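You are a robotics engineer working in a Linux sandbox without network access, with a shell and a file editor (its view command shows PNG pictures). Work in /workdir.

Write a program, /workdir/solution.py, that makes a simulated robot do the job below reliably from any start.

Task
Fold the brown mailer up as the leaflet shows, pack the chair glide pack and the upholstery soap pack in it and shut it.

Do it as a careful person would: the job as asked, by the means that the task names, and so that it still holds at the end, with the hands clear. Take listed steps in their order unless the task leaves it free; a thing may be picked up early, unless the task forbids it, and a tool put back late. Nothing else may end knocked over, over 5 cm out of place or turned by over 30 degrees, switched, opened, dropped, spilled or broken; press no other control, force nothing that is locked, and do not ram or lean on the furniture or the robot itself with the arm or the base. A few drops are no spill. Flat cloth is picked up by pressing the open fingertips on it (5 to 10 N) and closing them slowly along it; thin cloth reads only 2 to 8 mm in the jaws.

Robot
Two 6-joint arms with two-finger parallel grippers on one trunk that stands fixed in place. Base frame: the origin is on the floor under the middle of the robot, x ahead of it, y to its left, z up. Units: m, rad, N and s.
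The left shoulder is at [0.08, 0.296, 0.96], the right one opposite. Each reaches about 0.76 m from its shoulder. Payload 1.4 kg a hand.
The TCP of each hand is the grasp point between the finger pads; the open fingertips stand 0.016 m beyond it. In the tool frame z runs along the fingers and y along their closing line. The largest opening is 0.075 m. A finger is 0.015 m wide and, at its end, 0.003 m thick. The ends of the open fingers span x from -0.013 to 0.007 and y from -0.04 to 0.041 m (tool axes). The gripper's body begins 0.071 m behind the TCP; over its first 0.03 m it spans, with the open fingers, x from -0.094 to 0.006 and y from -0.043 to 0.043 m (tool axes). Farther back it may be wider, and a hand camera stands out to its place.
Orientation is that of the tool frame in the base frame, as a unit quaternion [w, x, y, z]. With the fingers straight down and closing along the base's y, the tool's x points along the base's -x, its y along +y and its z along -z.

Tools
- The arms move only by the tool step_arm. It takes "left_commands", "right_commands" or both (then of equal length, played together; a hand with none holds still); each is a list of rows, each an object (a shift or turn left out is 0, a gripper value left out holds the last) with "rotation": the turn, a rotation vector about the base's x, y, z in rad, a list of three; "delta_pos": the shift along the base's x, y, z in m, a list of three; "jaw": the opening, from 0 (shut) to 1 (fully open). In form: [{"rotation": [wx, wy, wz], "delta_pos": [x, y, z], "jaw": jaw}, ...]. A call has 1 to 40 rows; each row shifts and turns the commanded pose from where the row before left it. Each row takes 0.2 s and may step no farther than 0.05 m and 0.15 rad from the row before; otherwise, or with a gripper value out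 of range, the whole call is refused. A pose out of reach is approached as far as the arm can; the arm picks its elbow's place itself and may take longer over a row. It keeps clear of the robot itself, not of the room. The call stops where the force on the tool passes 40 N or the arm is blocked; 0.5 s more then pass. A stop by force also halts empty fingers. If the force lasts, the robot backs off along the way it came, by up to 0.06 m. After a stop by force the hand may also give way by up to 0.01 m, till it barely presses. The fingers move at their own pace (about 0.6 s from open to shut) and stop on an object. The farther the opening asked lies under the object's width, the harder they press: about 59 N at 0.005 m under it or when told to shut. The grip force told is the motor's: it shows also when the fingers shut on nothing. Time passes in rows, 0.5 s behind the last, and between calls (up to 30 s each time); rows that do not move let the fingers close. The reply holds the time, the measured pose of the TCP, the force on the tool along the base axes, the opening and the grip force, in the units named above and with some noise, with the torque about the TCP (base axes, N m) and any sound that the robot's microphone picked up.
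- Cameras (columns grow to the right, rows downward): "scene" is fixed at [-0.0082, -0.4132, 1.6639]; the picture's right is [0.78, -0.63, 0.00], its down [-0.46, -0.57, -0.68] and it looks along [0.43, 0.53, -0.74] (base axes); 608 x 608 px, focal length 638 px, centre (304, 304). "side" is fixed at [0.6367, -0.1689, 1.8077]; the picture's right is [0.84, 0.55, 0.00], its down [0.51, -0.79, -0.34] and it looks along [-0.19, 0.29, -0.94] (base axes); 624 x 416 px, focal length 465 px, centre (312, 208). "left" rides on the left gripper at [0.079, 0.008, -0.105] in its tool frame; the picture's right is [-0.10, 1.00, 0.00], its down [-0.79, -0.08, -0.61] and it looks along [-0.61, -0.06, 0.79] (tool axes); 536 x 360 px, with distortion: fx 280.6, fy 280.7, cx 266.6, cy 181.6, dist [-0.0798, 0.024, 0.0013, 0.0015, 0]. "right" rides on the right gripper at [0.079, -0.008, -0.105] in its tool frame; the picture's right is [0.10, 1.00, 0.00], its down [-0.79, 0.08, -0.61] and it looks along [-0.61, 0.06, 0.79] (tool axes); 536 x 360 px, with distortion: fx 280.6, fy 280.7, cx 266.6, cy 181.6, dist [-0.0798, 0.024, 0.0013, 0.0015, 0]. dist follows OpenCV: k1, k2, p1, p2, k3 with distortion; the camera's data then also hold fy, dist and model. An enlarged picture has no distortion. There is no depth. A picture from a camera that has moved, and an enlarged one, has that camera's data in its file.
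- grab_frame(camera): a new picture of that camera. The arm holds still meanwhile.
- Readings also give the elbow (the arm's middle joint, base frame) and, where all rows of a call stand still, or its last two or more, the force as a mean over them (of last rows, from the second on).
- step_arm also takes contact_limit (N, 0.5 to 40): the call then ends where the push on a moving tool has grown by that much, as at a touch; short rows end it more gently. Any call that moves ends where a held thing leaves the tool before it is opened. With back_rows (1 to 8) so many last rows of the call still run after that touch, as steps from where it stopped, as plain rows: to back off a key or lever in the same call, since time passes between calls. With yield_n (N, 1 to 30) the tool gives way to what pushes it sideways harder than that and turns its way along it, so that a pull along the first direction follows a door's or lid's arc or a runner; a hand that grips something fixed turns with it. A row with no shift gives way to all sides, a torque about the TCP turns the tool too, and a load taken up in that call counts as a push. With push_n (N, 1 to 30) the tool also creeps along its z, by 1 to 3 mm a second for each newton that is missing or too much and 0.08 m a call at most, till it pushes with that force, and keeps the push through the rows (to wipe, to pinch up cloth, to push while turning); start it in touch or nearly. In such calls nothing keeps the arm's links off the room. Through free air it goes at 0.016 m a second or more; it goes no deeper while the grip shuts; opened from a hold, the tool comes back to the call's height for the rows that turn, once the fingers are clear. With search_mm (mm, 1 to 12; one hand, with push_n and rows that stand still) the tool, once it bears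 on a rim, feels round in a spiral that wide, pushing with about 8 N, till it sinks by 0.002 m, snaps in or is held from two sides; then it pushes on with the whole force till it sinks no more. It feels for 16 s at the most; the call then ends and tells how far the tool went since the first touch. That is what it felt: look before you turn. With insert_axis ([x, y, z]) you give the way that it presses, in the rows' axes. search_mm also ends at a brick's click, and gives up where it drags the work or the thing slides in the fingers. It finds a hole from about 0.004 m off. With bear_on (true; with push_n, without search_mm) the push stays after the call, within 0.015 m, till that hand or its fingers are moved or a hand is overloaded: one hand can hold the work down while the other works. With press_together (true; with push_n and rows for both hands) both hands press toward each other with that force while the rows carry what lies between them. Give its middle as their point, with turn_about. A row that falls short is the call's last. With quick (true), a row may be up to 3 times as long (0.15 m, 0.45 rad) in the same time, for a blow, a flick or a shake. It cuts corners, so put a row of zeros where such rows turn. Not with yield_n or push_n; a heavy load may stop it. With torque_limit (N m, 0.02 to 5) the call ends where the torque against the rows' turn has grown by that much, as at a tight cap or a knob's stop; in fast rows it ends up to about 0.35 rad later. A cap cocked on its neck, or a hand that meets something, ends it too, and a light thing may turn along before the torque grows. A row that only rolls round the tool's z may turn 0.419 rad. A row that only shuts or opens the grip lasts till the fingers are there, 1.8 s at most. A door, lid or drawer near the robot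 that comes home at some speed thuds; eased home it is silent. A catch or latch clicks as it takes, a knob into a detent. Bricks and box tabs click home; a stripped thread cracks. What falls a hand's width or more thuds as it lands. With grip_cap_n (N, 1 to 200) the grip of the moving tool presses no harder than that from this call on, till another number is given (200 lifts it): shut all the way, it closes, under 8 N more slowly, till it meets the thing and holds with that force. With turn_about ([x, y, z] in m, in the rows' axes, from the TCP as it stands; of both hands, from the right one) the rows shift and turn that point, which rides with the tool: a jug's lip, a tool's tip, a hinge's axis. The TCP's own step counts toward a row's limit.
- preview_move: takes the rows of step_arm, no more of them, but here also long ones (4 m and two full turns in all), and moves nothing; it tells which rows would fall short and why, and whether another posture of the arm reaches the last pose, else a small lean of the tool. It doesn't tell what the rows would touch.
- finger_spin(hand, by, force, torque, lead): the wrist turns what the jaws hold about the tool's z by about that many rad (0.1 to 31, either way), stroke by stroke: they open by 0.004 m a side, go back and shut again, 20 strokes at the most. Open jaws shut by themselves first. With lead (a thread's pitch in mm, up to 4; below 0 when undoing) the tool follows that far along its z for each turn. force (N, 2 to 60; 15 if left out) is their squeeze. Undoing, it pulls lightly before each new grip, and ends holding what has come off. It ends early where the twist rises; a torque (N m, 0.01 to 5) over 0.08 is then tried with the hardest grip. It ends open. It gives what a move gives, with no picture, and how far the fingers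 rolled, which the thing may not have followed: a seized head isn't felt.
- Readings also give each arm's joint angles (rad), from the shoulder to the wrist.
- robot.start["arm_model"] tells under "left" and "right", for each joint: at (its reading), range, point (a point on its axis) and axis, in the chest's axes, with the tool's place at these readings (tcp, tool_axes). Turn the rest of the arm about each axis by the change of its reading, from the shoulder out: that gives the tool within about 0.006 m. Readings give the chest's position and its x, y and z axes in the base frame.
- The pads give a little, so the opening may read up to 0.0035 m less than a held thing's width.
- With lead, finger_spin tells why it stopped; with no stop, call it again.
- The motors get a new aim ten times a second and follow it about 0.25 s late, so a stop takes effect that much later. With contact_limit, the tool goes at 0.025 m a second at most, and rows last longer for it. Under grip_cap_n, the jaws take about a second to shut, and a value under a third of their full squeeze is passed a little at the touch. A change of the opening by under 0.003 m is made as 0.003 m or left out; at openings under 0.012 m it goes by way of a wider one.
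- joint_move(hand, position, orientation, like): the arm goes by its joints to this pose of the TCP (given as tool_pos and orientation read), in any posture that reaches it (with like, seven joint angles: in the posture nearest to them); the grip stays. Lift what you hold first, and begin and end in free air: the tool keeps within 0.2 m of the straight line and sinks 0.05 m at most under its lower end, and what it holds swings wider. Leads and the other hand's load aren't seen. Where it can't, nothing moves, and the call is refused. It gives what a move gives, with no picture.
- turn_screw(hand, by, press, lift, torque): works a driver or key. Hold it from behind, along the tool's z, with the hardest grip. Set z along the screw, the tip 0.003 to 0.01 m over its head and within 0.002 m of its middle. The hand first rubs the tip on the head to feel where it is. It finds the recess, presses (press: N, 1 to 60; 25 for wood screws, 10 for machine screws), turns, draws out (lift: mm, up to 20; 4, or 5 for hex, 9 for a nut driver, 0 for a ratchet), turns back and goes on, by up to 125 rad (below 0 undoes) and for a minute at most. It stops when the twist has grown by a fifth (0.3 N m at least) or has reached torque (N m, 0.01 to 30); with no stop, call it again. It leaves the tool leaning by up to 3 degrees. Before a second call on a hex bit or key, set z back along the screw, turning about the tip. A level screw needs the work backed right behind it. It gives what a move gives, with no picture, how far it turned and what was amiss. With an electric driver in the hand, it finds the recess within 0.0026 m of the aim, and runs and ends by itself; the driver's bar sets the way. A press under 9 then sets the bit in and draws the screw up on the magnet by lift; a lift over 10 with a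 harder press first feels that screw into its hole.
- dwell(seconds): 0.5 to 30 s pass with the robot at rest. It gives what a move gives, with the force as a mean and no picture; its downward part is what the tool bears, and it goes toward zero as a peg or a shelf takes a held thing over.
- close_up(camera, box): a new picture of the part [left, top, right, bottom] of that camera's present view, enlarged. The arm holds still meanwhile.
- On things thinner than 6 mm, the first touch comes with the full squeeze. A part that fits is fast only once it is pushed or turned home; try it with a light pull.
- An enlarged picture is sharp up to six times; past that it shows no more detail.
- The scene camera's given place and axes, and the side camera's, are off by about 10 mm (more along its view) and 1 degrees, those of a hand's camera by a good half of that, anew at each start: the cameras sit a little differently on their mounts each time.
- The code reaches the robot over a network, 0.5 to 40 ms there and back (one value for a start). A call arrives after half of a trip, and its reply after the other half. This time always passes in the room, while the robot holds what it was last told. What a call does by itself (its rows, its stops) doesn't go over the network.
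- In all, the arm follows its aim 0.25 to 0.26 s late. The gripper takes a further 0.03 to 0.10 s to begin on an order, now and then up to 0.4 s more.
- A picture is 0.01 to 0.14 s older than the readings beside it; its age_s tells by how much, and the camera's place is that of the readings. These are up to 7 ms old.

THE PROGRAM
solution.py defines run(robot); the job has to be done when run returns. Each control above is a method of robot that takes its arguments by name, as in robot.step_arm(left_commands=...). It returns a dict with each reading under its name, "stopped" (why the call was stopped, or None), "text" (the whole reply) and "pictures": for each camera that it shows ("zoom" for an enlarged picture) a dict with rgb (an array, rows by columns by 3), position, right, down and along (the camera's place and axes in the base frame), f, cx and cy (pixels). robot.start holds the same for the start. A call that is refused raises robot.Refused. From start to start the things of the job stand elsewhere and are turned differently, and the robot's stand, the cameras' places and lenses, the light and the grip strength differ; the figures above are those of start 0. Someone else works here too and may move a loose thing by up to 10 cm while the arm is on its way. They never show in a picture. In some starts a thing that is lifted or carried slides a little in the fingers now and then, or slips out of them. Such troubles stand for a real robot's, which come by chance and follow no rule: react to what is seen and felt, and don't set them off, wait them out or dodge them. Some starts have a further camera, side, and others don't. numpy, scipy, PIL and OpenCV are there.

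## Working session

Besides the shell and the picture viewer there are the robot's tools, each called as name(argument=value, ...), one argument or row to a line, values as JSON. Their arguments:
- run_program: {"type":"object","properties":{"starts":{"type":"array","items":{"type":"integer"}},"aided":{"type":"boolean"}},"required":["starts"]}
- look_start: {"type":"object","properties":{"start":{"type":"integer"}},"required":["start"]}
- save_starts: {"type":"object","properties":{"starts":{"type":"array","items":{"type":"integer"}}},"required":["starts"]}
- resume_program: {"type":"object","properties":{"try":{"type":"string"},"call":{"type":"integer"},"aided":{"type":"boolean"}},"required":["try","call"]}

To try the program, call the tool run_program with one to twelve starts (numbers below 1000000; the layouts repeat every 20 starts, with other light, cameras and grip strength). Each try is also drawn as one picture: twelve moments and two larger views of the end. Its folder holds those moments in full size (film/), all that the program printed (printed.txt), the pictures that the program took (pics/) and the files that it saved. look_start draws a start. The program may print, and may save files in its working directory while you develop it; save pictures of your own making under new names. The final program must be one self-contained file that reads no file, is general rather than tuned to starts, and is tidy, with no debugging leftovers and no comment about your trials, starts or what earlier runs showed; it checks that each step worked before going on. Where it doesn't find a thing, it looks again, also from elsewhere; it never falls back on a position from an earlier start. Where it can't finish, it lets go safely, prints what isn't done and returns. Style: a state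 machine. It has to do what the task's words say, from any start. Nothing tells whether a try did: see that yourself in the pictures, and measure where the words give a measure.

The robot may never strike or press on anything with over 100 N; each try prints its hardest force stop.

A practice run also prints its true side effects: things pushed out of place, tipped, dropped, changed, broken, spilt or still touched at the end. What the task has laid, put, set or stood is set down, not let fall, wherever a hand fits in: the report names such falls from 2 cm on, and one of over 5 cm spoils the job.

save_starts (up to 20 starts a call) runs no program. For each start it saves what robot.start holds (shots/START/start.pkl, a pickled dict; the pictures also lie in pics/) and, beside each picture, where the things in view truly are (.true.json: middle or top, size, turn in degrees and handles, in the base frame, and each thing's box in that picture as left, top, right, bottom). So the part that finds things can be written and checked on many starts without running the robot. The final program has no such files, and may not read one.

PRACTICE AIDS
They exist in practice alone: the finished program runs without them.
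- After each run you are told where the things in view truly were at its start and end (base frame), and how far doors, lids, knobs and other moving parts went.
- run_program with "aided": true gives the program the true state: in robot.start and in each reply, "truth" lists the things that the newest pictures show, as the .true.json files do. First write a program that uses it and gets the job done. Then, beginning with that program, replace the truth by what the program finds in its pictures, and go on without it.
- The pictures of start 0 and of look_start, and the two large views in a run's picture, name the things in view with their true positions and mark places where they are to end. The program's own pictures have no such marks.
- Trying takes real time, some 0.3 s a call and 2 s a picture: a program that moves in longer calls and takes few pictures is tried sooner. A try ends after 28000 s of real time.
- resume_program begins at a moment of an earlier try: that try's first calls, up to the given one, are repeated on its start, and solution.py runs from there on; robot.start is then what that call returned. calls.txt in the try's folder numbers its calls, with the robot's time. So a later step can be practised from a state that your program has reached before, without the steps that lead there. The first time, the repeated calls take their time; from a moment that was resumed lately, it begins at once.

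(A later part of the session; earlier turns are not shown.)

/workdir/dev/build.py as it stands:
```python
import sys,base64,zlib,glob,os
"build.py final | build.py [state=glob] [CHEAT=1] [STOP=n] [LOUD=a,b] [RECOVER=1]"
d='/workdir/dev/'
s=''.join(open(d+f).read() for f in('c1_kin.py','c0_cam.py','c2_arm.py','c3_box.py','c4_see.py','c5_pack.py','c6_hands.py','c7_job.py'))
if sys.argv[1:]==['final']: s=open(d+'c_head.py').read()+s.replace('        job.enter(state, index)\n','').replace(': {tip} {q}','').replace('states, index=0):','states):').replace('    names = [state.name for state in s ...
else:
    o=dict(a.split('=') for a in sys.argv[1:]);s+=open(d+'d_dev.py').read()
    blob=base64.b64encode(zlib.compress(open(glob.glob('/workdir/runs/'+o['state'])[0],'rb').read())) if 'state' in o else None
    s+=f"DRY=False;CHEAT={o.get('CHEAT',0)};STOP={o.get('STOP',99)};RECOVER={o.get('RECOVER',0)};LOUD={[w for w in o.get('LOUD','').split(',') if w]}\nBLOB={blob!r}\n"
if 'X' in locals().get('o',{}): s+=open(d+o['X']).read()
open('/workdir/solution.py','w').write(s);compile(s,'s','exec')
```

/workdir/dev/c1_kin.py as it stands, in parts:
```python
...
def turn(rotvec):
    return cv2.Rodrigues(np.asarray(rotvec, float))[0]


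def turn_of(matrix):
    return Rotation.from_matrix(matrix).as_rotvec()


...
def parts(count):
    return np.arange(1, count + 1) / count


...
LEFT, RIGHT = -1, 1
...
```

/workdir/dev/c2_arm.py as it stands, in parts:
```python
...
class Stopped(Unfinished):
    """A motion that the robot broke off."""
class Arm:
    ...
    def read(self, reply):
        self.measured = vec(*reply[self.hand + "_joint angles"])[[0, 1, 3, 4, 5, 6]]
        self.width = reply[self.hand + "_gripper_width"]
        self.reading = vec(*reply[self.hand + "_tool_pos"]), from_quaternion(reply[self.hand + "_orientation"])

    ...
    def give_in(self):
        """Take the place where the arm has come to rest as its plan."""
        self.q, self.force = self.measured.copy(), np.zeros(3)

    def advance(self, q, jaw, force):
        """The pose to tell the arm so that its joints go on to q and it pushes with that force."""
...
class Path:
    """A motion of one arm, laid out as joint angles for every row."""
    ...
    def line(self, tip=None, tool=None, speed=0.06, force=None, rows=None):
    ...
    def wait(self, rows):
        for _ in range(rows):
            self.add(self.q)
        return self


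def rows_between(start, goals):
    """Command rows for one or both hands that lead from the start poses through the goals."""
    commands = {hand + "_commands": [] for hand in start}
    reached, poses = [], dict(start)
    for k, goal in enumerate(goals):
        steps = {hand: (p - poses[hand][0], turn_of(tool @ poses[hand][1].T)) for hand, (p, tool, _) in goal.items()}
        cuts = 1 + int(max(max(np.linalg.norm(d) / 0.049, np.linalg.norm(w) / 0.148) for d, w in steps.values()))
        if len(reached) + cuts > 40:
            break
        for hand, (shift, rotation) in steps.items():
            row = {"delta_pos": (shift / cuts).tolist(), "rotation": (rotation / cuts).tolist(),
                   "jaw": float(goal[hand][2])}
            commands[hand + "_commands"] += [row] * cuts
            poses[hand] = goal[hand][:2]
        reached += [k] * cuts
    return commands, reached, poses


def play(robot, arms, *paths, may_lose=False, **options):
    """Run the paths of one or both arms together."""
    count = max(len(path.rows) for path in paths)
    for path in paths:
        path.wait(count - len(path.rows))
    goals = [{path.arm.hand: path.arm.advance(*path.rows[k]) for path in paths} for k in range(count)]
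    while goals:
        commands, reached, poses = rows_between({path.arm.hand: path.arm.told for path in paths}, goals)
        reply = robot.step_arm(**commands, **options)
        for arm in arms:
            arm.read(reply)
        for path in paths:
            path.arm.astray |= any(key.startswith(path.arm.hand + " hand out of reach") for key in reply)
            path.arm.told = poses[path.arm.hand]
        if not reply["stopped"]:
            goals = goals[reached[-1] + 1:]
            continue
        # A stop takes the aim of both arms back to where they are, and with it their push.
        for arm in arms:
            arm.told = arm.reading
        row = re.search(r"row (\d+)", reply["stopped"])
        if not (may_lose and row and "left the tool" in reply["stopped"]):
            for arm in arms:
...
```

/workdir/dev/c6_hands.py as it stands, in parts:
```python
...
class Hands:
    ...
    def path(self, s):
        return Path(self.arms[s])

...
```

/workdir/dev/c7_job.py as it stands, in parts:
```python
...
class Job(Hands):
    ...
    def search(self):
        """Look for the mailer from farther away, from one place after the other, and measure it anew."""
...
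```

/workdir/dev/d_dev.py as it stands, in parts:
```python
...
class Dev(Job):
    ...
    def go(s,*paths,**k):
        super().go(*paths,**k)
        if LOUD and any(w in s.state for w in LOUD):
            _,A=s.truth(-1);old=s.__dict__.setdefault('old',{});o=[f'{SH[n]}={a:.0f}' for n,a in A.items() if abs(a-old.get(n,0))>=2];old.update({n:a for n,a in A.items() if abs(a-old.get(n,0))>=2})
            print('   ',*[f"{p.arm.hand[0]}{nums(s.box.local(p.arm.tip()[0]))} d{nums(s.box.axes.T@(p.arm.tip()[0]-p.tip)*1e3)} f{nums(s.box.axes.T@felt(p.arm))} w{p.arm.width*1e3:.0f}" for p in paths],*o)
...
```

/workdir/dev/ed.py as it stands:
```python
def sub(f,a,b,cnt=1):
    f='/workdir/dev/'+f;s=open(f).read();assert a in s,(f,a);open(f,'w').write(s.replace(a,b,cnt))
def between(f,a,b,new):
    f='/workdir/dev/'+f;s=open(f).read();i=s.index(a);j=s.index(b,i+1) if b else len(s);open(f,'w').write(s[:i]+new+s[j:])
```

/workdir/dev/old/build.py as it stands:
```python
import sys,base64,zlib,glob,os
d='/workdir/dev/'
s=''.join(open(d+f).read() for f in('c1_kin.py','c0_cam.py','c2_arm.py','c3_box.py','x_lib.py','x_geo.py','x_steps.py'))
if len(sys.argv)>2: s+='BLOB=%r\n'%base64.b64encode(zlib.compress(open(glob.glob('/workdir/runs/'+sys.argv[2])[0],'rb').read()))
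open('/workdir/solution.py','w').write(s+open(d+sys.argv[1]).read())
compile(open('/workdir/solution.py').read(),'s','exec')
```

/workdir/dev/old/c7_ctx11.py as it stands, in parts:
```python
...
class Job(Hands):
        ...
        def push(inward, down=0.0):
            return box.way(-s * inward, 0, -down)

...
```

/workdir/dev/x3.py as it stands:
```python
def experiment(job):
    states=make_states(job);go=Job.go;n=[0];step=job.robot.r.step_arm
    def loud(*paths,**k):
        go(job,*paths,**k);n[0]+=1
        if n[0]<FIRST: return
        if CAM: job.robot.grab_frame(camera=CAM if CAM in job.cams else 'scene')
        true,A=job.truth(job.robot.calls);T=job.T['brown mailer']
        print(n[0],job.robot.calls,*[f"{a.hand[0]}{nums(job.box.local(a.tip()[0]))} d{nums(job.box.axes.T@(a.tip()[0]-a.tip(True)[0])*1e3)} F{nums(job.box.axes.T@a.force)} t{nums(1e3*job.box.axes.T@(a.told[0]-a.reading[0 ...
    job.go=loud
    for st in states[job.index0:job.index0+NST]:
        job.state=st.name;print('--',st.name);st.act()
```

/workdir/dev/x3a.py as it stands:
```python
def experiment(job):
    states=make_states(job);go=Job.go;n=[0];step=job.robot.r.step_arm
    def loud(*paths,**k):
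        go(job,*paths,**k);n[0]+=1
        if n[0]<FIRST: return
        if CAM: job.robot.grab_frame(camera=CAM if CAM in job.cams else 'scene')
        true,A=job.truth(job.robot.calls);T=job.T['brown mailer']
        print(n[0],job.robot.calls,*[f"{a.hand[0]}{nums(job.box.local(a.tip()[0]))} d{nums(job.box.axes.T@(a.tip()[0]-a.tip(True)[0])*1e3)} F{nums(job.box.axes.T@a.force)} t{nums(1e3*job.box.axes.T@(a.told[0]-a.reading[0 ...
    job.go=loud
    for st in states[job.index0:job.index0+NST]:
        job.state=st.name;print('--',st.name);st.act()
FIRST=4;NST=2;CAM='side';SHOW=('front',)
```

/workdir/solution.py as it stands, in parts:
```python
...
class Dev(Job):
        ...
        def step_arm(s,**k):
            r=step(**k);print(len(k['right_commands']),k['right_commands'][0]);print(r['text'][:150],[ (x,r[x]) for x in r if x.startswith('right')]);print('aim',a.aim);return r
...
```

resume_program(
  try="103_start46",
  call=193,
  aided=true,
)

```text
start 46: the program ran to its end; ended at 598 s after 3 calls; force stops 0; side effects: mailer front is still touched; mailer right front ear is still touched; picture: runs/105_start46/film.png
truly, at the start (base frame, m): brown mailer middle [0.311, 0.258, 0.741], turned -100.0 degrees; chair glide pack middle [0.517, -0.069, 0.749], turned 130.0 degrees; brown mailer inside top [0.315, 0.258, 0.743], turned -100.0 degrees; upholstery soap pack middle [0.504, -0.188, 0.749], turned 93.0 degrees; brown mailer back wall middle [0.398, 0.244, 0.741], turned to -0.0 degrees (shut 90.0, open 0.0); brown mailer front wall middle [0.224, 0.273, 0.741], turned to 0.0 degrees (shut 90.0, open 0.0); brown mailer right outer wall middle [0.29, 0.135, 0.741], turned to -0.0 degrees (shut 90.0, open 0.0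); brown mailer right back ear middle [0.377, 0.131, 0.741], turned to 0.0 degrees (shut 90.0, open 0.0); brown mailer right front ear middle [0.206, 0.16, 0.741], turned to -0.0 degrees (shut 90.0, open 0.0); brown mailer right wall top middle [0.284, 0.101, 0.741], turned to 0.0 degrees (shut 90.0, open 0.0); brown mailer left outer wall middle [0.332, 0.382, 0.741], turned to -0.0 degrees (shut 90.0, open 0.0); brown mailer left back ear middle [0.415, 0.357, 0.741], turned to 0.0 degrees (shut 90.0, open 0.0); brown mailer left front ear middle [0.245, 0.386, 0.741], turned to -0.0 degrees (shut 90.0, open 0.0); brown mailer lid middle [0.483, 0.229, 0.741], turned to -0.0 degrees (shut 90.0, open 0.0); brown mailer right inner wall middle [0.278, 0.067, 0.741], turned to 0.0 degrees (shut 90.0, open 0.0); brown mailer left wall top middle [0.337, 0.416, 0.741], turned to 0.0 degrees (shut 90.0, open 0.0)
truly, at the end (base frame, m): brown mailer middle [0.57, 0.033, 0.779], turned -145.0 degrees; chair glide pack middle [0.508, -0.133, 0.749], turned -176.0 degrees; brown mailer inside top [0.573, 0.03, 0.78], turned -145.0 degrees; upholstery soap pack middle [0.506, -0.196, 0.749], turned 93.0 degrees; brown mailer right front ear middle [0.439, 0.02, 0.801], turned to -41.5 degrees (shut 90.0, open 0.0); brown mailer right outer wall middle [0.47, -0.038, 0.757], turned to 2.7 degrees (shut 90.0, open 0.0); brown mailer right wall top middle [0.443, -0.058, 0.754], turned to 51.5 degrees (shut 90.0, open 0.0); brown mailer right inner wall middle [0.427, -0.076, 0.778], turned to 2.9 degrees (shut 90.0, open 0.0); brown mailer front wall middle [0.536, 0.068, 0.82], turned to 91.2 degrees (shut 90.0, open 0.0); brown mailer right back ear middle [0.511, -0.085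, 0.775], turned to -0.9 degrees (shut 90.0, open 0.0); brown mailer right lid wing middle [0.516, -0.104, 0.862], turned to -0.1 degrees (shut 90.0, open 0.0); brown mailer back wall middle [0.603, -0.02, 0.799], turned to 88.5 degrees (shut 90.0, open 0.0); brown mailer lid middle [0.6, -0.045, 0.882], turned to 0.2 degrees (shut 90.0, open 0.0); brown mailer left front ear middle [0.623, 0.1, 0.831], turned to 89.7 degrees (shut 90.0, open 0.0); brown mailer left inner wall middle [0.638, 0.073, 0.828], turned to 98.7 degrees (shut 90.0, open 0.0); brown mailer left wall top middle [0.64, 0.067, 0.858], turned to 80.6 degrees (shut 90.0, open 0.0)
truly, parts that move: brown mailer back wall turns from 90 (shut) to 0 (open) degrees: -0 at the start, -0 to 88.5 on the way, 88.5 at the end; brown mailer front wall turns from 90 (shut) to 0 (open) degrees: 0 at the start, 0 to 91.2 on the way, 91.2 at the end; brown mailer right outer wall turns from 90 (shut) to 0 (open) degrees: -0 at the start, -0 to 2.7 on the way, 2.7 at the end; brown mailer right back ear turns from 90 (shut) to 0 (open) degrees: 0 at the start, -1 to 0 on the way, -0.9 at the end; brown mailer right front ear turns from 90 (shut) to 0 (open) degrees: -0 at the start, -41.5 to 1 on the way, -41.5 at the end; brown mailer right wall top turns from 90 (shut) to 0 (open) degrees: 0 at the start, 0 to 51.5 on the way, 51.5 at the end; brown mailer left outer wall turns from 90 (shut) to 0 (open) degrees: -0 at the start, -0 to 90 on the way, 89.6 at the end; brown mailer left back ear turns from 90 (shut) to 0 (open) degrees: 0 at the start, 0 to 100.4 on the way, 89.5 at the end
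6988], 'jaw': 0.0}
time_s: 591.4
left_tool_pos: [0.4134, 0.3693, 0.8895]
left_orientation: [0.013, -0.006, 0.975, -0.223]
left_wrist_force: [-7.1, -4.8, -0.4]
left_ft_to [('right_tool_pos', [0.3783, 0.1173, 0.7962]), ('right_orientation', [-0.196, 0.688, -0.671, -0.198]), ('right_wrist_force', [-2.7, -6.2, 4.3]), ('right_ft_torque', [0.27, -0.1, 0.03]), ('right_gripper_width', 0.0024), ('right_finger_force', 59.4), ('right_joint angles', [0.853, 0.876, 0.0, 1.351, 0.476, 1.204, -0.66]), ('right_elbow', [0.2061, -0.132, 1.1287]), ("right joints allow a turn about the tool's z of", [2.793, -1.396])]
aim [ 0.858  0.902  1.353  0.489  1.205 -0.655]
9 {'delta_pos': [0.0, 0.0, 0.0], 'rotation': [0.0, 0.0, 0.0], 'jaw': 0.4266666666666667}
time_s: 592.8
left_tool_pos: [0.4135, 0.3694, 0.8895]
left_orientation: [0.014, -0.006, 0.975, -0.223]
left_wrist_force: [-6.9, -4.6, 0.2]
left_ft_tor [('right_tool_pos', [0.379, 0.117, 0.7969]), ('right_orientation', [-0.197, 0.687, -0.671, -0.198]), ('right_wrist_force', [1.7, 0.1, -0.6]), ('right_ft_torque', [-0.04, 0.03, 0.03]), ('right_gripper_width', 0.0323), ('right_finger_force', 0.1), ('right_joint angles', [0.852, 0.874, 0.0, 1.349, 0.476, 1.204, -0.66]), ('right_elbow', [0.2061, -0.132, 1.1287]), ('right hand out of reach, approached as far as the arm can', "row 1 (row 1: the arm can't take that pose from this posture; short by 0.0 m and 0.052 rad)"), ("right joints allow a turn about the tool's z of", [2.793, -1.396])]
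aim [ 0.778  0.636  1.448  0.668  1.156 -0.725]
  ! right row 1 (row 1: the arm can't take that pose from this posture; short by 0.0 m and 0.052 rad
19 {'delta_pos': [0.003756050247913173, -0.0036970367091044565, -0.0037345924604778036], 'rotation': [-0.009885691560673794, 0.04437475865956507, -0.07192566599317264], 'jaw': 0.4266666666666667}
time_s: 597.8
left_tool_pos: [0.4136, 0.3696, 0.8896]
left_orientation: [0.014, -0.006, 0.975, -0.223]
left_wrist_force: [-6.3, -3.7, -1.1]
left_mean  [('right_tool_pos', [0.4358, 0.0196, 0.8191]), ('right_orientation', [0.037, -0.029, 0.972, 0.231]), ('right_wrist_force', [-1.6, -0.2, 8.6]), ('right_mean force', [-0.92, -0.16, 8.42]), ('right_ft_torque', [-1.25, -0.56, 0.25]), ('right_gripper_width', 0.0071), ('right_finger_force', 59.9), ('right_joint angles', [0.541, 0.862, 0.0, 1.318, 0.656, 1.204, 0.538]), ('right_elbow', [0.249, -0.1869, 1.1321]), ("right joints allow a turn about the tool's z of", [1.396, -2.618])]
aim [0.435 0.711 1.306 0.93  1.131 0.483]
```

```bash
cd /workdir/dev; cat > x4.py <<'E'
def experiment(job):
    r0=job.robot.r
    def show(tag,r): print(tag,r['time_s'],r['stopped'],[(x[6:14],r[x]) for x in r if x.startswith('right') and ('joint an' in x or 'reach' in x or 'width' in x or 'tool_pos' in x)])
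    job.go(job.path(RIGHT).line(force=np.zeros(3), rows=2).wait(1))
    show('a',r0.step_arm(right_commands=[{'jaw':0.43}]*4))
    show('b',r0.step_arm(right_commands=[{}]*4))
    show('c',r0.step_arm(right_commands=[{'jaw':0.5}]*4))
    show('d',r0.step_arm(right_commands=[{'jaw':0.43,'delta_pos':[0,0,0.0002]}]*4))
    show('e',r0.step_arm(right_commands=[{'delta_pos':[0,-0.005,0.01]}]*10))
    show('f',r0.step_arm(right_commands=[{'delta_pos':[0.03,-0.01,0.01]}]*16+[{'delta_pos':[-0.03,0.01,-0.01]}]*16))
    show('g',r0.step_arm(right_commands=[{'delta_pos':[-0.03,0.01,-0.01]}]*3))
E
python3 build.py state='103_start46/193.state' X=x4.py
```

```text
(no output)
```

resume_program(
  try="103_start46",
  call=193,
  aided=true,
)

```text
start 46: the program ran to its end; ended at 602 s after 8 calls; force stops 0; side effects: none; picture: runs/106_start46/film.png
truly, at the start (base frame, m): brown mailer middle [0.311, 0.258, 0.741], turned -100.0 degrees; chair glide pack middle [0.517, -0.069, 0.749], turned 130.0 degrees; brown mailer inside top [0.315, 0.258, 0.743], turned -100.0 degrees; upholstery soap pack middle [0.504, -0.188, 0.749], turned 93.0 degrees; brown mailer back wall middle [0.398, 0.244, 0.741], turned to -0.0 degrees (shut 90.0, open 0.0); brown mailer front wall middle [0.224, 0.273, 0.741], turned to 0.0 degrees (shut 90.0, open 0.0); brown mailer right outer wall middle [0.29, 0.135, 0.741], turned to -0.0 degrees (shut 90.0, open 0.0); brown mailer right back ear middle [0.377, 0.131, 0.741], turned to 0.0 degrees (shut 90.0, open 0.0); brown mailer right front ear middle [0.206, 0.16, 0.741], turned to -0.0 degrees (shut 90.0, open 0.0); brown mailer right wall top middle [0.284, 0.101, 0.741], turned to 0.0 degrees (shut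 90.0, open 0.0); brown mailer left outer wall middle [0.332, 0.382, 0.741], turned to -0.0 degrees (shut 90.0, open 0.0); brown mailer left back ear middle [0.415, 0.357, 0.741], turned to 0.0 degrees (shut 90.0, open 0.0); brown mailer left front ear middle [0.245, 0.386, 0.741], turned to -0.0 degrees (shut 90.0, open 0.0); brown mailer lid middle [0.483, 0.229, 0.741], turned to -0.0 degrees (shut 90.0, open 0.0); brown mailer right inner wall middle [0.278, 0.067, 0.741], turned to 0.0 degrees (shut 90.0, open 0.0); brown mailer left wall top middle [0.337, 0.416, 0.741], turned to 0.0 degrees (shut 90.0, open 0.0)
truly, at the end (base frame, m): brown mailer middle [0.441, 0.168, 0.741], turned -88.0 degrees; chair glide pack middle [0.517, -0.069, 0.749], turned 130.0 degrees; brown mailer inside top [0.445, 0.168, 0.743], turned -88.0 degrees; upholstery soap pack middle [0.504, -0.188, 0.749], turned 93.0 degrees; brown mailer right lid wing middle [0.505, 0.065, 0.86], turned to -0.1 degrees (shut 90.0, open 0.0); brown mailer right front ear middle [0.388, 0.051, 0.772], turned to 1.0 degrees (shut 90.0, open 0.0); brown mailer right inner wall middle [0.447, -0.011, 0.772], turned to 2.7 degrees (shut 90.0, open 0.0); brown mailer left lid wing middle [0.498, 0.275, 0.86], turned to 0.0 degrees (shut 90.0, open 0.0); brown mailer left wall top middle [0.438, 0.258, 0.805], turned to 80.5 degrees (shut 90.0, open 0.0); brown mailer right back ear middle [0.503, 0.055, 0.772], turned to -1.0 degrees (shut 90.0, open 0.0); brown mailer right outer wall middle [0.445, 0.043, 0.742], turned to 0.5 degrees (shut 90.0, open 0.0); brown mailer right wall top middle [0.446, 0.01, 0.745], turned to 50.3 degrees (shut 90.0, open 0.0); brown mailer lid middle [0.501,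 0.17, 0.859], turned to 0.5 degrees (shut 90.0, open 0.0); brown mailer left outer wall middle [0.438, 0.262, 0.773], turned to 89.6 degrees (shut 90.0, open 0.0); brown mailer left front ear middle [0.406, 0.257, 0.772], turned to 89.5 degrees (shut 90.0, open 0.0); brown mailer left inner wall middle [0.438, 0.255, 0.775], turned to 98.7 degrees (shut 90.0, open 0.0)
truly, parts that move: brown mailer back wall turns from 90 (shut) to 0 (open) degrees: -0 at the start, -0 to 87.9 on the way, 87.9 at the end; brown mailer front wall turns from 90 (shut) to 0 (open) degrees: 0 at the start, 0 to 89.2 on the way, 89.2 at the end; brown mailer right outer wall turns from 90 (shut) to 0 (open) degrees: -0 at the start, -0 to 0.5 on the way, 0.5 at the end; brown mailer right back ear turns from 90 (shut) to 0 (open) degrees: 0 at the start, -1 to 0 on the way, -1 at the end; brown mailer right front ear turns from 90 (shut) to 0 (open) degrees: -0 at the start, -0 to 1 on the way, 1 at the end; brown mailer right wall top turns from 90 (shut) to 0 (open) degrees: 0 at the start, 0 to 50.3 on the way, 50.3 at the end; brown mailer left outer wall turns from 90 (shut) to 0 (open) degrees: -0 at the start, -0 to 89.6 on the way, 89.6 at the end; brown mailer left back ear turns from 90 (shut) to 0 (open) degrees: 0 at the start, 0 to 89.5 on the way, 89.5 at the end
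a 592.8 None [('tool_pos', [0.3796, 0.1168, 0.7972]), ('gripper_', 0.0323), ('joint an', [0.852, 0.874, 0.0, 1.349, 0.476, 1.204, -0.66]), ('hand out', "row 1 (row 1: the arm can't take that pose from this posture; short by 0.0 m and 0.052 rad)")]
b 594.1 None [('tool_pos', [0.3795, 0.1168, 0.7972]), ('gripper_', 0.0323), ('joint an', [0.852, 0.874, 0.0, 1.351, 0.476, 1.204, -0.66])]
c 595.7 None [('tool_pos', [0.3793, 0.1169, 0.7971]), ('gripper_', 0.0372), ('joint an', [0.852, 0.874, 0.0, 1.351, 0.476, 1.204, -0.66])]
d 597.2 None [('tool_pos', [0.371, 0.1088, 0.7772]), ('gripper_', 0.0323), ('joint an', [0.853, 0.876, 0.0, 1.431, 0.405, 1.206, -0.658])]
e 599.8 None [('tool_pos', [0.3729, 0.0678, 0.8722]), ('gripper_', 0.0323), ('joint an', [0.794, 0.611, 0.0, 1.492, 0.611, 1.19, -0.71])]
f 601.3 None [('tool_pos', [0.519, 0.0206, 0.9388]), ('gripper_', 0.0323), ('joint an', [0.534, 1.075, 0.0, 0.396, 1.278, 1.107, -0.967]), ('hand out', "row 5 (row 5: the arm can't take that pose from this posture; short by 0.014 m and 0.0 rad)")]
g 602.5 None [('tool_pos', [0.4073, 0.0389, 0.8827]), ('gripper_', 0.0323), ('joint an', [0.686, 0.712, 0.0, 1.262, 0.869, 1.121, -0.848])]
```

```bash
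cd /workdir/runs; cat 106_start46/printed.txt | cut -c1-400
```

```text
a 592.8 None [('tool_pos', [0.3796, 0.1168, 0.7972]), ('gripper_', 0.0323), ('joint an', [0.852, 0.874, 0.0, 1.349, 0.476, 1.204, -0.66]), ('hand out', "row 1 (row 1: the arm can't take that pose from this posture; short by 0.0 m and 0.052 rad)")]
b 594.1 None [('tool_pos', [0.3795, 0.1168, 0.7972]), ('gripper_', 0.0323), ('joint an', [0.852, 0.874, 0.0, 1.351, 0.476, 1.204, -0.66])]
c 595.7 None [('tool_pos', [0.3793, 0.1169, 0.7971]), ('gripper_', 0.0372), ('joint an', [0.852, 0.874, 0.0, 1.351, 0.476, 1.204, -0.66])]
d 597.2 None [('tool_pos', [0.371, 0.1088, 0.7772]), ('gripper_', 0.0323), ('joint an', [0.853, 0.876, 0.0, 1.431, 0.405, 1.206, -0.658])]
e 599.8 None [('tool_pos', [0.3729, 0.0678, 0.8722]), ('gripper_', 0.0323), ('joint an', [0.794, 0.611, 0.0, 1.492, 0.611, 1.19, -0.71])]
f 601.3 None [('tool_pos', [0.519, 0.0206, 0.9388]), ('gripper_', 0.0323), ('joint an', [0.534, 1.075, 0.0, 0.396, 1.278, 1.107, -0.967]), ('hand out', "row 5 (row 5: the arm can't take that pose from this posture; short by 0.014 m and 0.0 rad)")]
g 602.5 None [('tool_pos', [0.4073, 0.0389, 0.8827]), ('gripper_', 0.0323), ('joint an', [0.686, 0.712, 0.0, 1.262, 0.869, 1.121, -0.848])]
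```

```bash
cd /workdir/dev; python3 - <<'E'
from ed import *
s=open('c2_arm.py').read()
i=s.index('def rows_between(')
s=s[:i]+'''def rows_between(start, goals):
    """Rows that lead one or both hands through the goals: their commands, their poses and their goals' numbers."""
    commands = {hand + "_commands": [] for hand in start}
    poses, numbers = [start], []
    for k, goal in enumerate(goals):
        steps = {hand: (p - poses[-1][hand][0], turn_of(tool @ poses[-1][hand][1].T))
                 for hand, (p, tool, _) in goal.items()}
        cuts = 1 + int(max(max(np.linalg.norm(d) / 0.049, np.linalg.norm(w) / 0.148) for d, w in steps.values()))
        if len(numbers) + cuts > 40:
            break
        for hand, (shift, rotation) in steps.items():
            row = {"delta_pos": (shift / cuts).tolist(), "rotation": (rotation / cuts).tolist(),
                   "jaw": float(goal[hand][2])}
            commands[hand + "_commands"] += [row] * cuts
        poses += [{hand: (goal[hand][0] - (1 - f) * shift, turn((f - 1) * rotation) @ goal[hand][1])
                   for hand, (shift, rotation) in steps.items()} for f in parts(cuts)]
        numbers += [k] * cuts
    return commands, poses[1:], numbers


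def row_named(message, count):
    """The index of the row that a message names, or else of the last one."""
    row = re.search(r"row (\\d+)", message)
    return min(int(row.group(1)), count) - 1 if row else count - 1


def play(robot, arms, *paths, may_lose=False, **options):
    """Run the paths of one or both arms together."""
    count = max(len(path.rows) for path in paths)
    for path in paths:
        path.wait(count - len(path.rows))
    goals = [{path.arm.hand: path.arm.advance(*path.rows[k]) for path in paths} for k in range(count)]
    moving = [path.arm for path in paths]
    while goals:
        commands, poses, numbers = rows_between({arm.hand: arm.told for arm in moving}, goals)
        reply = robot.step_arm(**commands, **options)
        for arm in arms:
            arm.read(reply)
        if not reply["stopped"]:
            # A row that falls short is the call's last.
            short = " ".join(str(reply[key]) for key in reply if "hand out of reach" in key)
            last = row_named(short, len(numbers))
            for arm in moving:
                arm.told, arm.astray = poses[last][arm.hand], arm.astray or bool(short)
            goals = goals[numbers[last] + 1:]
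            continue
        # A stop takes the aim of both arms back to where they are, and with it their push.
        for arm in arms:
            arm.told, arm.astray = arm.reading, True
        if not (may_lose and "left the tool" in reply["stopped"]):
            for arm in arms:
                arm.give_in()
            raise Stopped("a motion was stopped: " + reply["stopped"])
        for arm in arms:
            if arm not in moving:
                play(robot, arms, Path(arm).wait(2), may_lose=True)
        goals = goals[numbers[row_named(reply["stopped"], len(numbers))]:]
    return reply


'''
open('c2_arm.py','w').write(s)
E
grep -n "rows_between" *.py; cd ../runs; grep -n -A40 'lock the right wall' 103_start44/printed.txt | cut -c1-200 | head -60;  sed -n 28,60p 103_start47/printed.txt | cut -c1-200
```

```text
c2_arm.py:235:def rows_between(start, goals):
c2_arm.py:269:        commands, poses, numbers = rows_between({arm.hand: arm.told for arm in moving}, goals)
45:[18] lock the right wall call 228 t727
46-  look46 242/300 moved(-15,1)y3.1 B=90 ro=5 rt=90 ri=87 | err(-2,0)y-0.0 B:91 rfe:118 rt:154
47:[18] lock the right wall call 243 t772
48-  look47 238/314 moved(1,-1)y-0.5 B=90 L=-4 ro=18 rt=96 ri=83 | err(-1,-1)y0.5 B:88 rfe:102 rt:104 ri:75
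49:[18] lock the right wall call 260 t826
50-  heard click, click
51-  look48 246/304 moved(-0,0)y-0.5 B=90 ro=27 rt=112 ri=89 | err(-3,-1)y-0.0 B:88 rfe:102 rt:105 ri:76
52:[18] lock the right wall call 277 t877
53-  heard click, click
54-  stop stopped in row 23 (right hand): the held thing left the tool; the commanded pose is now the measured one
55-  stop stopped in row 3 (right hand): the held thing left the tool; the commanded pose is now the measured one
56-  look49 LOST  | err(-99,-16)y8.0 tilt11 F:82 B:88 rfe:120 rbe:126 ro:68 rt:97 ri:84 lt:79
57:lock the right wall: the mailer was not seen where it should be
58-  look50 LOST  | err(-0,75)y1.1 tilt55 rfe:102 rbe:113 rw:-1 ro:47 rt:100 ri:81 lw:0 lo:48 lt:66 li:45
59-look again: the mailer was not seen where it should be
60-  look51 LOST  | err(-13,132)y17.1 tilt55 rfe:102 rbe:113 rw:-1 ro:47 rt:100 ri:81 lw:0 lo:48 lt:66 li:45
61-look again: the mailer was not seen where it should be
62-  look52 LOST  | err(-8,86)y6.4 tilt55 rfe:102 rbe:113 rw:-1 ro:47 rt:100 ri:81 lw:0 lo:48 lt:66 li:45
63-look again: the mailer was not seen where it should be
64-recover: the mailer was lost from sight
65-  look53 LOST  | err(-8,83)y-0.0 tilt55 rfe:102 rbe:113 rw:-1 ro:47 rt:100 ri:81 lw:0 lo:48 lt:66 li:45
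66-look again: the mailer was not seen where it should be
67-  look54 LOST  | err(-6,135)y16.1 tilt55 rfe:102 rbe:113 rw:-1 ro:47 rt:100 ri:81 lw:0 lo:48 lt:66 li:45
68-look again: the mailer was not seen where it should be
69-  look55 LOST  | err(-7,98)y13.9 tilt55 rfe:102 rbe:113 rw:-1 ro:47 rt:100 ri:81 lw:0 lo:48 lt:66 li:45
70-look again: the mailer was not seen where it should be
71-recover: the mailer was lost from sight
72-  look56 LOST  | err(-8,75)y-1.1 tilt55 rfe:102 rbe:113 rw:-1 ro:47 rt:100 ri:81 lw:0 lo:48 lt:66 li:45
73-look again: the mailer was not seen where it should be
74-  look57 LOST  | err(-10,132)y15.0 tilt55 rfe:102 rbe:113 rw:-1 ro:47 rt:100 ri:81 lw:0 lo:48 lt:66 li:45
75-look again: the mailer was not seen where it should be
76-  look58 LOST  | err(-7,98)y15.0 tilt55 rfe:102 rbe:113 rw:-1 ro:47 rt:100 ri:81 lw:0 lo:48 lt:66 li:45
77-look again: the mailer was not seen where it should be
78-recover: the mailer was lost from sight
79:RESULT ['lock the right wall', 'pack the chair glide pack', 'pack the upholstery soap pack', 'fold the left wing', 'fold the tuck flap', 'fold the right wing', 'shut the lid', 'press the lid home']
80-end L:-1 T:-0 rw:-1 lw:0
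81-calls 361 t1234 real 1570
  pinch 2.2 (-13,14,16)
  look37 353/428 moved(-9,1)y1.4 B=65 li=3 | err(1,-3)y-0.6 
  look38 340/380 moved(2,-1)y1.0 lfe=99 lt=40 | err(2,-3)y0.4 lfe:97 lt:49
[11] fold the left flap call 174 t544
  look39 312/346 moved(1,1)y-0.1 lo=-3 lt=76 li=29 | err(2,-2)y-0.6 lt:94 li:4
[12] stand the back wall up for the left wall call 182 t578
  look40 294/347 moved(2,2)y-0.6 B=81 | err(3,-2)y-0.2 B:82 lt:94 li:4
[13] lock the left wall call 189 t600
  stop stopped in row 6 (left hand): the held thing left the tool; the commanded pose is now the measured one
  heard click, click
  look41 235/305 moved(4,0)y-1.3 L=-3 rt=37 ri=7 | err(2,-3)y-0.5 rt:44
[14] fold the right back ear call 206 t644
  look42 559/646 moved(-3,3)y0.4  | err(-0,-0)y-0.1 
  pinch 2.2 (-0,1,0)
  look43 325/403 moved(4,3)y-0.5 rt=35 ri=9 | err(-1,-1)y0.6 tilt1 rt:44
  look44 349/411 moved(-2,-1)y0.0 rbe=100 rw=-1 | err(-1,-1)y0.6 rw:0
[15] fold the right front ear call 226 t710
  look45 322/379 moved(0,-1)y-0.2 rfe=98 rt=41 ri=3 | err(-0,-1)y0.4 rfe:98
[16] fold the right flap call 234 t744
  look46 329/364 moved(-1,-0)y0.3 rt=78 ri=28 | err(-1,-1)y0.7 ri:4
[18] lock the right wall call 242 t778
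  stop stopped in row 25 (right hand): the force on the tool passed its limit at 40 N (the readings are from after the stop); the commanded pose is now the measured one
lock the right wall: a motion was stopped: stopped in row 25 (right hand): the force on the tool passed its limit at 40 N (the readings are from after the stop); the commanded pose is now the measured
  look47 LOST  | err(-103,22)y-1.6 tilt35 L:2 rfe:90 rbe:90 ro:90 rt:69 ri:111 lw:4
look again: the mailer was not seen where it should be
  look48 LOST  | err(-71,-81)y-0.5 tilt42 L:-1 rfe:90 rbe:90 rw:0 ro:90 rt:68 ri:112
look again: the mailer was not seen where it should be
  look49 LOST  | err(-100,19)y-1.3 tilt35 L:-1 rfe:90 rbe:90 rw:0 ro:90 rt:68 ri:112
look again: the mailer was not seen where it should be
recover: the mailer was lost from sight
  look50 LOST  | err(-2,92)y-57.6 tilt9 L:-0 T:0 rfe:89 rbe:89 rw:0 ro:86 rt:74 ri:62
look again: the mailer was not seen where it should be
  look51 LOST  | err(-1,15)y-7.2 tilt9 rfe:89 rbe:89 rw:0 ro:86 rt:74 ri:62 lw:-4
```

```bash
cd /workdir/dev; cat x3.py > x3a.py; echo "FIRST=1;NST=1;CAM='side';SHOW=('right outer','right top','right inner','right front ear','right back ear','back')" >> x3a.py; python3 build.py state='103_start44/228.state' X=x3a.py; sed -n 30,46p ../runs/103_start44/printed.txt; grep -n -B6 -A6 'lock the right' ../runs/103_start58/printed.txt | cut -c1-200
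```

```text
  look38 332/368 moved(0,0)y-0.0 lt=76 li=35 | err(2,-1)y0.1 ri:2 lt:94 li:9
[12] stand the back wall up for the left wall call 170 t533
  look39 330/377 moved(2,2)y-1.1 B=81 | err(2,-1)y-0.0 B:82 ri:2 lt:94 li:9
[13] lock the left wall call 177 t555
  heard click, click
  look40 271/338 moved(2,0)y0.4 L=-2 | err(2,-1)y0.4 
[14] fold the right back ear call 192 t595
  look41 602/681 moved(-2,1)y0.1 rt=45 | err(0,1)y0.5 
  pinch 2.2 (1,-0,-1)
  look42 304/363 moved(1,1)y0.3 rt=52 ri=-5 | err(-1,-1)y0.3 ri:2
  look43 316/369 moved(-0,1)y-0.2 rbe=103 rw=0 | err(-0,-0)y0.1 rw:-1 ri:2
[15] fold the right front ear call 212 t659
  look44 305/360 moved(-0,-0)y-0.2 rfe=101 | err(-1,-1)y-0.2 rfe:98 ri:2
[16] fold the right flap call 220 t693
  look45 317/353 moved(-1,0)y0.0 rt=115 ri=-15 | err(-1,-0)y-0.1 rt:94 ri:3
[18] lock the right wall call 228 t727
  look46 242/300 moved(-15,1)y3.1 B=90 ro=5 rt=90 ri=87 | err(-2,0)y-0.0 B:91 rfe:118 rt:154
40-  look42 309/359 moved(3,3)y-0.6 rt=50 ri=-5 | err(1,-1)y-0.8 rt:44 ri:3
41-  look43 314/374 moved(-1,0)y-0.2 rbe=100 rw=0 | err(0,-1)y0.0 rw:-0 rt:44 ri:3
42-[15] fold the right front ear call 213 t650
43-  look44 305/359 moved(-0,0)y-0.2 rfe=98 | err(1,1)y-0.2 rfe:96 ri:3
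44-[16] fold the right flap call 221 t683
45-  look45 302/346 moved(-0,-0)y-0.1 rt=119 ri=-18 | err(1,0)y-0.3 ri:4
46:[18] lock the right wall call 229 t716
47-  look46 277/323 moved(-3,2)y1.3 B=90 ro=0 rt=56 ri=101 | err(-0,-1)y0.1 B:89 rt:94 ri:4 lw:0
48:[18] lock the right wall call 244 t764
49-  heard click, click
50-  look47 246/292 moved(-1,2)y-0.2  | err(-0,-0)y-0.1 
51-[19] pack the chair glide pack call 259 t803
52-  look50 482/597 moved(0,-1)y0.3 lw=0 | err(0,0)y0.1 
53-  pack [ 0.644 -0.161] 87 fit0.66 39 err(-3,1,0) y4
54-  pack [ 0.642 -0.157] 84 fit0.96 32 err(1,3,0) y0
```

resume_program(
  try="103_start44",
  call=228,
  aided=true,
)

```text
start 44: the program crashed; ended at 755 s after 17 calls; force stops 0; side effects: mailer front is still touched; mailer right inner is still touched; picture: runs/107_start44/film.png
truly, at the start (base frame, m): brown mailer middle [0.264, 0.28, 0.741], turned -92.0 degrees; chair glide pack middle [0.519, -0.232, 0.749], turned -118.0 degrees; brown mailer inside top [0.268, 0.279, 0.743], turned -92.0 degrees; upholstery soap pack middle [0.48, -0.055, 0.749], turned 78.0 degrees; brown mailer back wall middle [0.352, 0.276, 0.741], turned to -0.0 degrees (shut 90.0, open 0.0); brown mailer right back ear middle [0.345, 0.161, 0.741], turned to 0.0 degrees (shut 90.0, open 0.0); brown mailer right outer wall middle [0.258, 0.155, 0.741], turned to -0.0 degrees (shut 90.0, open 0.0); brown mailer lid middle [0.438, 0.272, 0.741], turned to -0.0 degrees (shut 90.0, open 0.0); brown mailer right wall top middle [0.257, 0.12, 0.741], turned to 0.0 degrees (shut 90.0, open 0.0); brown mailer front wall middle [0.176, 0.283, 0.741], turned to 0.0 degrees (shut 90.0, open 0.0); brown mailer right lid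 wing middle [0.434, 0.167, 0.741], turned to 0.0 degrees (shut 90.0, open 0.0); brown mailer left back ear middle [0.355, 0.391, 0.741], turned to 0.0 degrees (shut 90.0, open 0.0); brown mailer right front ear middle [0.172, 0.168, 0.741], turned to -0.0 degrees (shut 90.0, open 0.0); brown mailer right inner wall middle [0.255, 0.086, 0.741], turned to 0.0 degrees (shut 90.0, open 0.0); brown mailer left outer wall middle [0.269, 0.404, 0.741], turned to -0.0 degrees (shut 90.0, open 0.0); brown mailer left lid wing middle [0.443, 0.377, 0.741], turned to 0.0 degrees (shut 90.0, open 0.0)
truly, at the end (base frame, m): brown mailer middle [0.43, 0.217, 0.741], turned -86.0 degrees; chair glide pack middle [0.519, -0.232, 0.749], turned -118.0 degrees; brown mailer inside top [0.434, 0.217, 0.743], turned -86.0 degrees; upholstery soap pack middle [0.48, -0.055, 0.749], turned 78.0 degrees; brown mailer right inner wall middle [0.437, 0.11, 0.797], turned to 6.0 degrees (shut 90.0, open 0.0); brown mailer front wall middle [0.374, 0.213, 0.773], turned to 90.9 degrees (shut 90.0, open 0.0); brown mailer right front ear middle [0.402, 0.134, 0.771], turned to 112.6 degrees (shut 90.0, open 0.0); brown mailer left inner wall middle [0.424, 0.303, 0.775], turned to 98.3 degrees (shut 90.0, open 0.0); brown mailer right back ear middle [0.468, 0.136, 0.772], turned to 106.6 degrees (shut 90.0, open 0.0); brown mailer left outer wall middle [0.423, 0.31, 0.773], turned to 89.6 degrees (shut 90.0, open 0.0); brown mailer left wall top middle [0.424, 0.307, 0.805], turned to 81.0 degrees (shut 90.0, open 0.0); brown mailer right wall top middle [0.439, 0.079, 0.784], turned to 112.1 degrees (shut 90.0, open 0.0); brown mailer right outer wall middle [0.437, 0.099, 0.762],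 turned to 39.9 degrees (shut 90.0, open 0.0); brown mailer right lid wing middle [0.496, 0.116, 0.86], turned to -0.6 degrees (shut 90.0, open 0.0); brown mailer left back ear middle [0.456, 0.309, 0.772], turned to 89.5 degrees (shut 90.0, open 0.0); brown mailer lid middle [0.489, 0.221, 0.859], turned to -0.6 degrees (shut 90.0, open 0.0)
truly, parts that move: brown mailer back wall turns from 90 (shut) to 0 (open) degrees: -0 at the start, -0.5 to 140.2 on the way, 88.9 at the end; brown mailer right back ear turns from 90 (shut) to 0 (open) degrees: 0 at the start, -8.3 to 167.5 on the way, 106.6 at the end; brown mailer right outer wall turns from 90 (shut) to 0 (open) degrees: -0 at the start, -0.7 to 56.4 on the way, 39.9 at the end; brown mailer lid turns from 90 (shut) to 0 (open) degrees: -0 at the start, -1 to 11.4 on the way, -0.6 at the end; brown mailer right wall top turns from 90 (shut) to 0 (open) degrees: 0 at the start, 0 to 157 on the way, 112.1 at the end; brown mailer front wall turns from 90 (shut) to 0 (open) degrees: 0 at the start, 0 to 91.1 on the way, 90.9 at the end; brown mailer right lid wing turns from 90 (shut) to 0 (open) degrees: 0 at the start, -0.7 to 0.2 on the way, -0.6 at the end; brown mailer left back ear turns from 90 (shut) to 0 (open) degrees: 0 at the start, -8.3 to 162.4 on the way, 89.5 at the end
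,-2) F(0,0,0) t(-4,0,10) w75 ro=-0 rt=94 ri=3 rfe=98 B=89 (1,0) 0
2 232 l(-54,-58,29) d(-2,0,-3) F(0,0,-3) t(0,-3,-3) w2 r(194,-41,84) d(3,1,-3) F(0,0,0) t(-4,1,10) w75 ro=-0 rt=94 ri=3 rfe=98 B=89 (-4,1) 2
3 234 l(-54,-57,30) d(-2,1,-3) F(0,0,-3) t(0,-3,-3) w2 r(133,6,32) d(8,6,1) F(0,0,0) t(-8,-6,-9) w75 ro=-1 rt=94 ri=3 rfe=98 rbe=100 (-4,1) 2
4 236 l(-60,-59,27) d(-10,-1,-3) F(0,0,-10) t(-1,-14,-11) w2 r(106,16,59) d(37,16,-17) F(-2,0,0) t(-45,-18,18) w75 ro=27 rt=94 ri=3 rfe=98 rbe=100 (-14,2) 0
  stop stopped in row 7 (right hand): the held thing left the tool; the commanded pose is now the measured one
5 240 l(-61,-58,27) d(-11,0,-3) F(0,0,-10) t(1,-14,-11) w2 r(55,14,68) d(-20,14,60) F(-2,0,-8) t(32,-36,-99) w42 ro=49 rt=110 ri=3 rfe=100 rbe=100 (-16,2) 0
6 242 l(-61,-58,27) d(-11,-0,-3) F(0,0,-10) t(0,-14,-11) w2 r(61,13,69) d(-21,13,54) F(0,0,-2) t(27,-16,-50) w26 ro=49 rt=110 ri=3 rfe=101 rbe=100 (-16,2) 0
7 244 l(-61,-58,27) d(-11,0,-3) F(0,0,-10) t(1,-14,-11) w2 r(66,15,72) d(-25,15,57) F(0,0,0) t(19,-12,-43) w0 ro=40 rt=114 ri=4 rfe=104 rbe=101 (-16,3) 0
  stop stopped in row 11 (right hand): the arm was blocked; the commanded pose is now the measured one
Traceback (most recent call last):
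  File "solution.py", line 2108, in run
    if 'experiment' in globals(): return experiment(job)
                                         ~~~~~~~~~~^^^^^
  File "solution.py", line 2126, in experiment
    job.state=st.name;print('--',st.name);st.act()
                                          ~~~~~~^^
  File "solution.py", line 1636, in roll_side
    self.go(self.path(s).wait(3).line(*pad(95.5, 4, 1, 10), force=-14 * EZ, rows=6).wait(3),
    ~~~~~~~^^^^^^^^^^^^^^^^^^^^^^^^^^^^^^^^^^^^^^^^^^^^^^^^^^^^^^^^^^^^^^^^^^^^^^^^^^^^^^^^^
  File "solution.py", line 2119, in loud
    go(job,*paths,**k);n[0]+=1
    ~~^^^^^^^^^^^^^^^^
  File "solution.py", line 1081, in go
    reply = play(self.robot, self.arms.values(), *paths, **options)
  File "solution.py", line 539, in play
    raise Stopped("a motion was stopped: " + reply["stopped"])
<run_path>.Stopped: a motion was stopped: stopped in row 11 (right hand): the arm was blocked; the commanded pose is now the measured one
```

```bash
cd /workdir/runs; cat 107_start44/printed.txt | cut -c1-250
```

```text
-- lock the right wall
1 230 l(-50,-57,27) d(-0,1,-3) F(0,0,-10) t(-8,-14,-13) w2 r(193,-40,85) d(3,2,-2) F(0,0,0) t(-4,0,10) w75 ro=-0 rt=94 ri=3 rfe=98 B=89 (1,0) 0
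2 232 l(-54,-58,29) d(-2,0,-3) F(0,0,-3) t(0,-3,-3) w2 r(194,-41,84) d(3,1,-3) F(0,0,0) t(-4,1,10) w75 ro=-0 rt=94 ri=3 rfe=98 B=89 (-4,1) 2
3 234 l(-54,-57,30) d(-2,1,-3) F(0,0,-3) t(0,-3,-3) w2 r(133,6,32) d(8,6,1) F(0,0,0) t(-8,-6,-9) w75 ro=-1 rt=94 ri=3 rfe=98 rbe=100 (-4,1) 2
4 236 l(-60,-59,27) d(-10,-1,-3) F(0,0,-10) t(-1,-14,-11) w2 r(106,16,59) d(37,16,-17) F(-2,0,0) t(-45,-18,18) w75 ro=27 rt=94 ri=3 rfe=98 rbe=100 (-14,2) 0
  stop stopped in row 7 (right hand): the held thing left the tool; the commanded pose is now the measured one
5 240 l(-61,-58,27) d(-11,0,-3) F(0,0,-10) t(1,-14,-11) w2 r(55,14,68) d(-20,14,60) F(-2,0,-8) t(32,-36,-99) w42 ro=49 rt=110 ri=3 rfe=100 rbe=100 (-16,2) 0
6 242 l(-61,-58,27) d(-11,-0,-3) F(0,0,-10) t(0,-14,-11) w2 r(61,13,69) d(-21,13,54) F(0,0,-2) t(27,-16,-50) w26 ro=49 rt=110 ri=3 rfe=101 rbe=100 (-16,2) 0
7 244 l(-61,-58,27) d(-11,0,-3) F(0,0,-10) t(1,-14,-11) w2 r(66,15,72) d(-25,15,57) F(0,0,0) t(19,-12,-43) w0 ro=40 rt=114 ri=4 rfe=104 rbe=101 (-16,3) 0
  stop stopped in row 11 (right hand): the arm was blocked; the commanded pose is now the measured one
Traceback (most recent call last):
  File "solution.py", line 2108, in run
    if 'experiment' in globals(): return experiment(job)
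                                         ~~~~~~~~~~^^^^^
  File "solution.py", line 2126, in experiment
    job.state=st.name;print('--',st.name);st.act()
                                          ~~~~~~^^
  File "solution.py", line 1636, in roll_side
    self.go(self.path(s).wait(3).line(*pad(95.5, 4, 1, 10), force=-14 * EZ, rows=6).wait(3),
    ~~~~~~~^^^^^^^^^^^^^^^^^^^^^^^^^^^^^^^^^^^^^^^^^^^^^^^^^^^^^^^^^^^^^^^^^^^^^^^^^^^^^^^^^
  File "solution.py", line 2119, in loud
    go(job,*paths,**k);n[0]+=1
    ~~^^^^^^^^^^^^^^^^
  File "solution.py", line 1081, in go
    reply = play(self.robot, self.arms.values(), *paths, **options)
  File "solution.py", line 539, in play
    raise Stopped("a motion was stopped: " + reply["stopped"])
<run_path>.Stopped: a motion was stopped: stopped in row 11 (right hand): the arm was blocked; the commanded pose is now the measured one
```

```bash
cd /workdir/dev; sed -n 240,250p ../runs/103_start47/calls.txt; cat x3.py > x3a.py; echo "FIRST=1;NST=1;CAM='side';SHOW=('right outer','right top','right inner','right front ear','right back ear','back')" >> x3a.py; python3 build.py state='103_start47/242.state' X=x3a.py
```

```text
240 774.1 s grab_frame
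241 774.1 s grab_frame
242 777.6 s dwell
243 781.2 s step_arm
244 783.2 s step_arm
245 786.3 s step_arm
246 790.3 s step_arm
247 795.7 s step_arm
248 796.9 s step_arm
249 799.8 s step_arm
250 801.0 s step_arm
```

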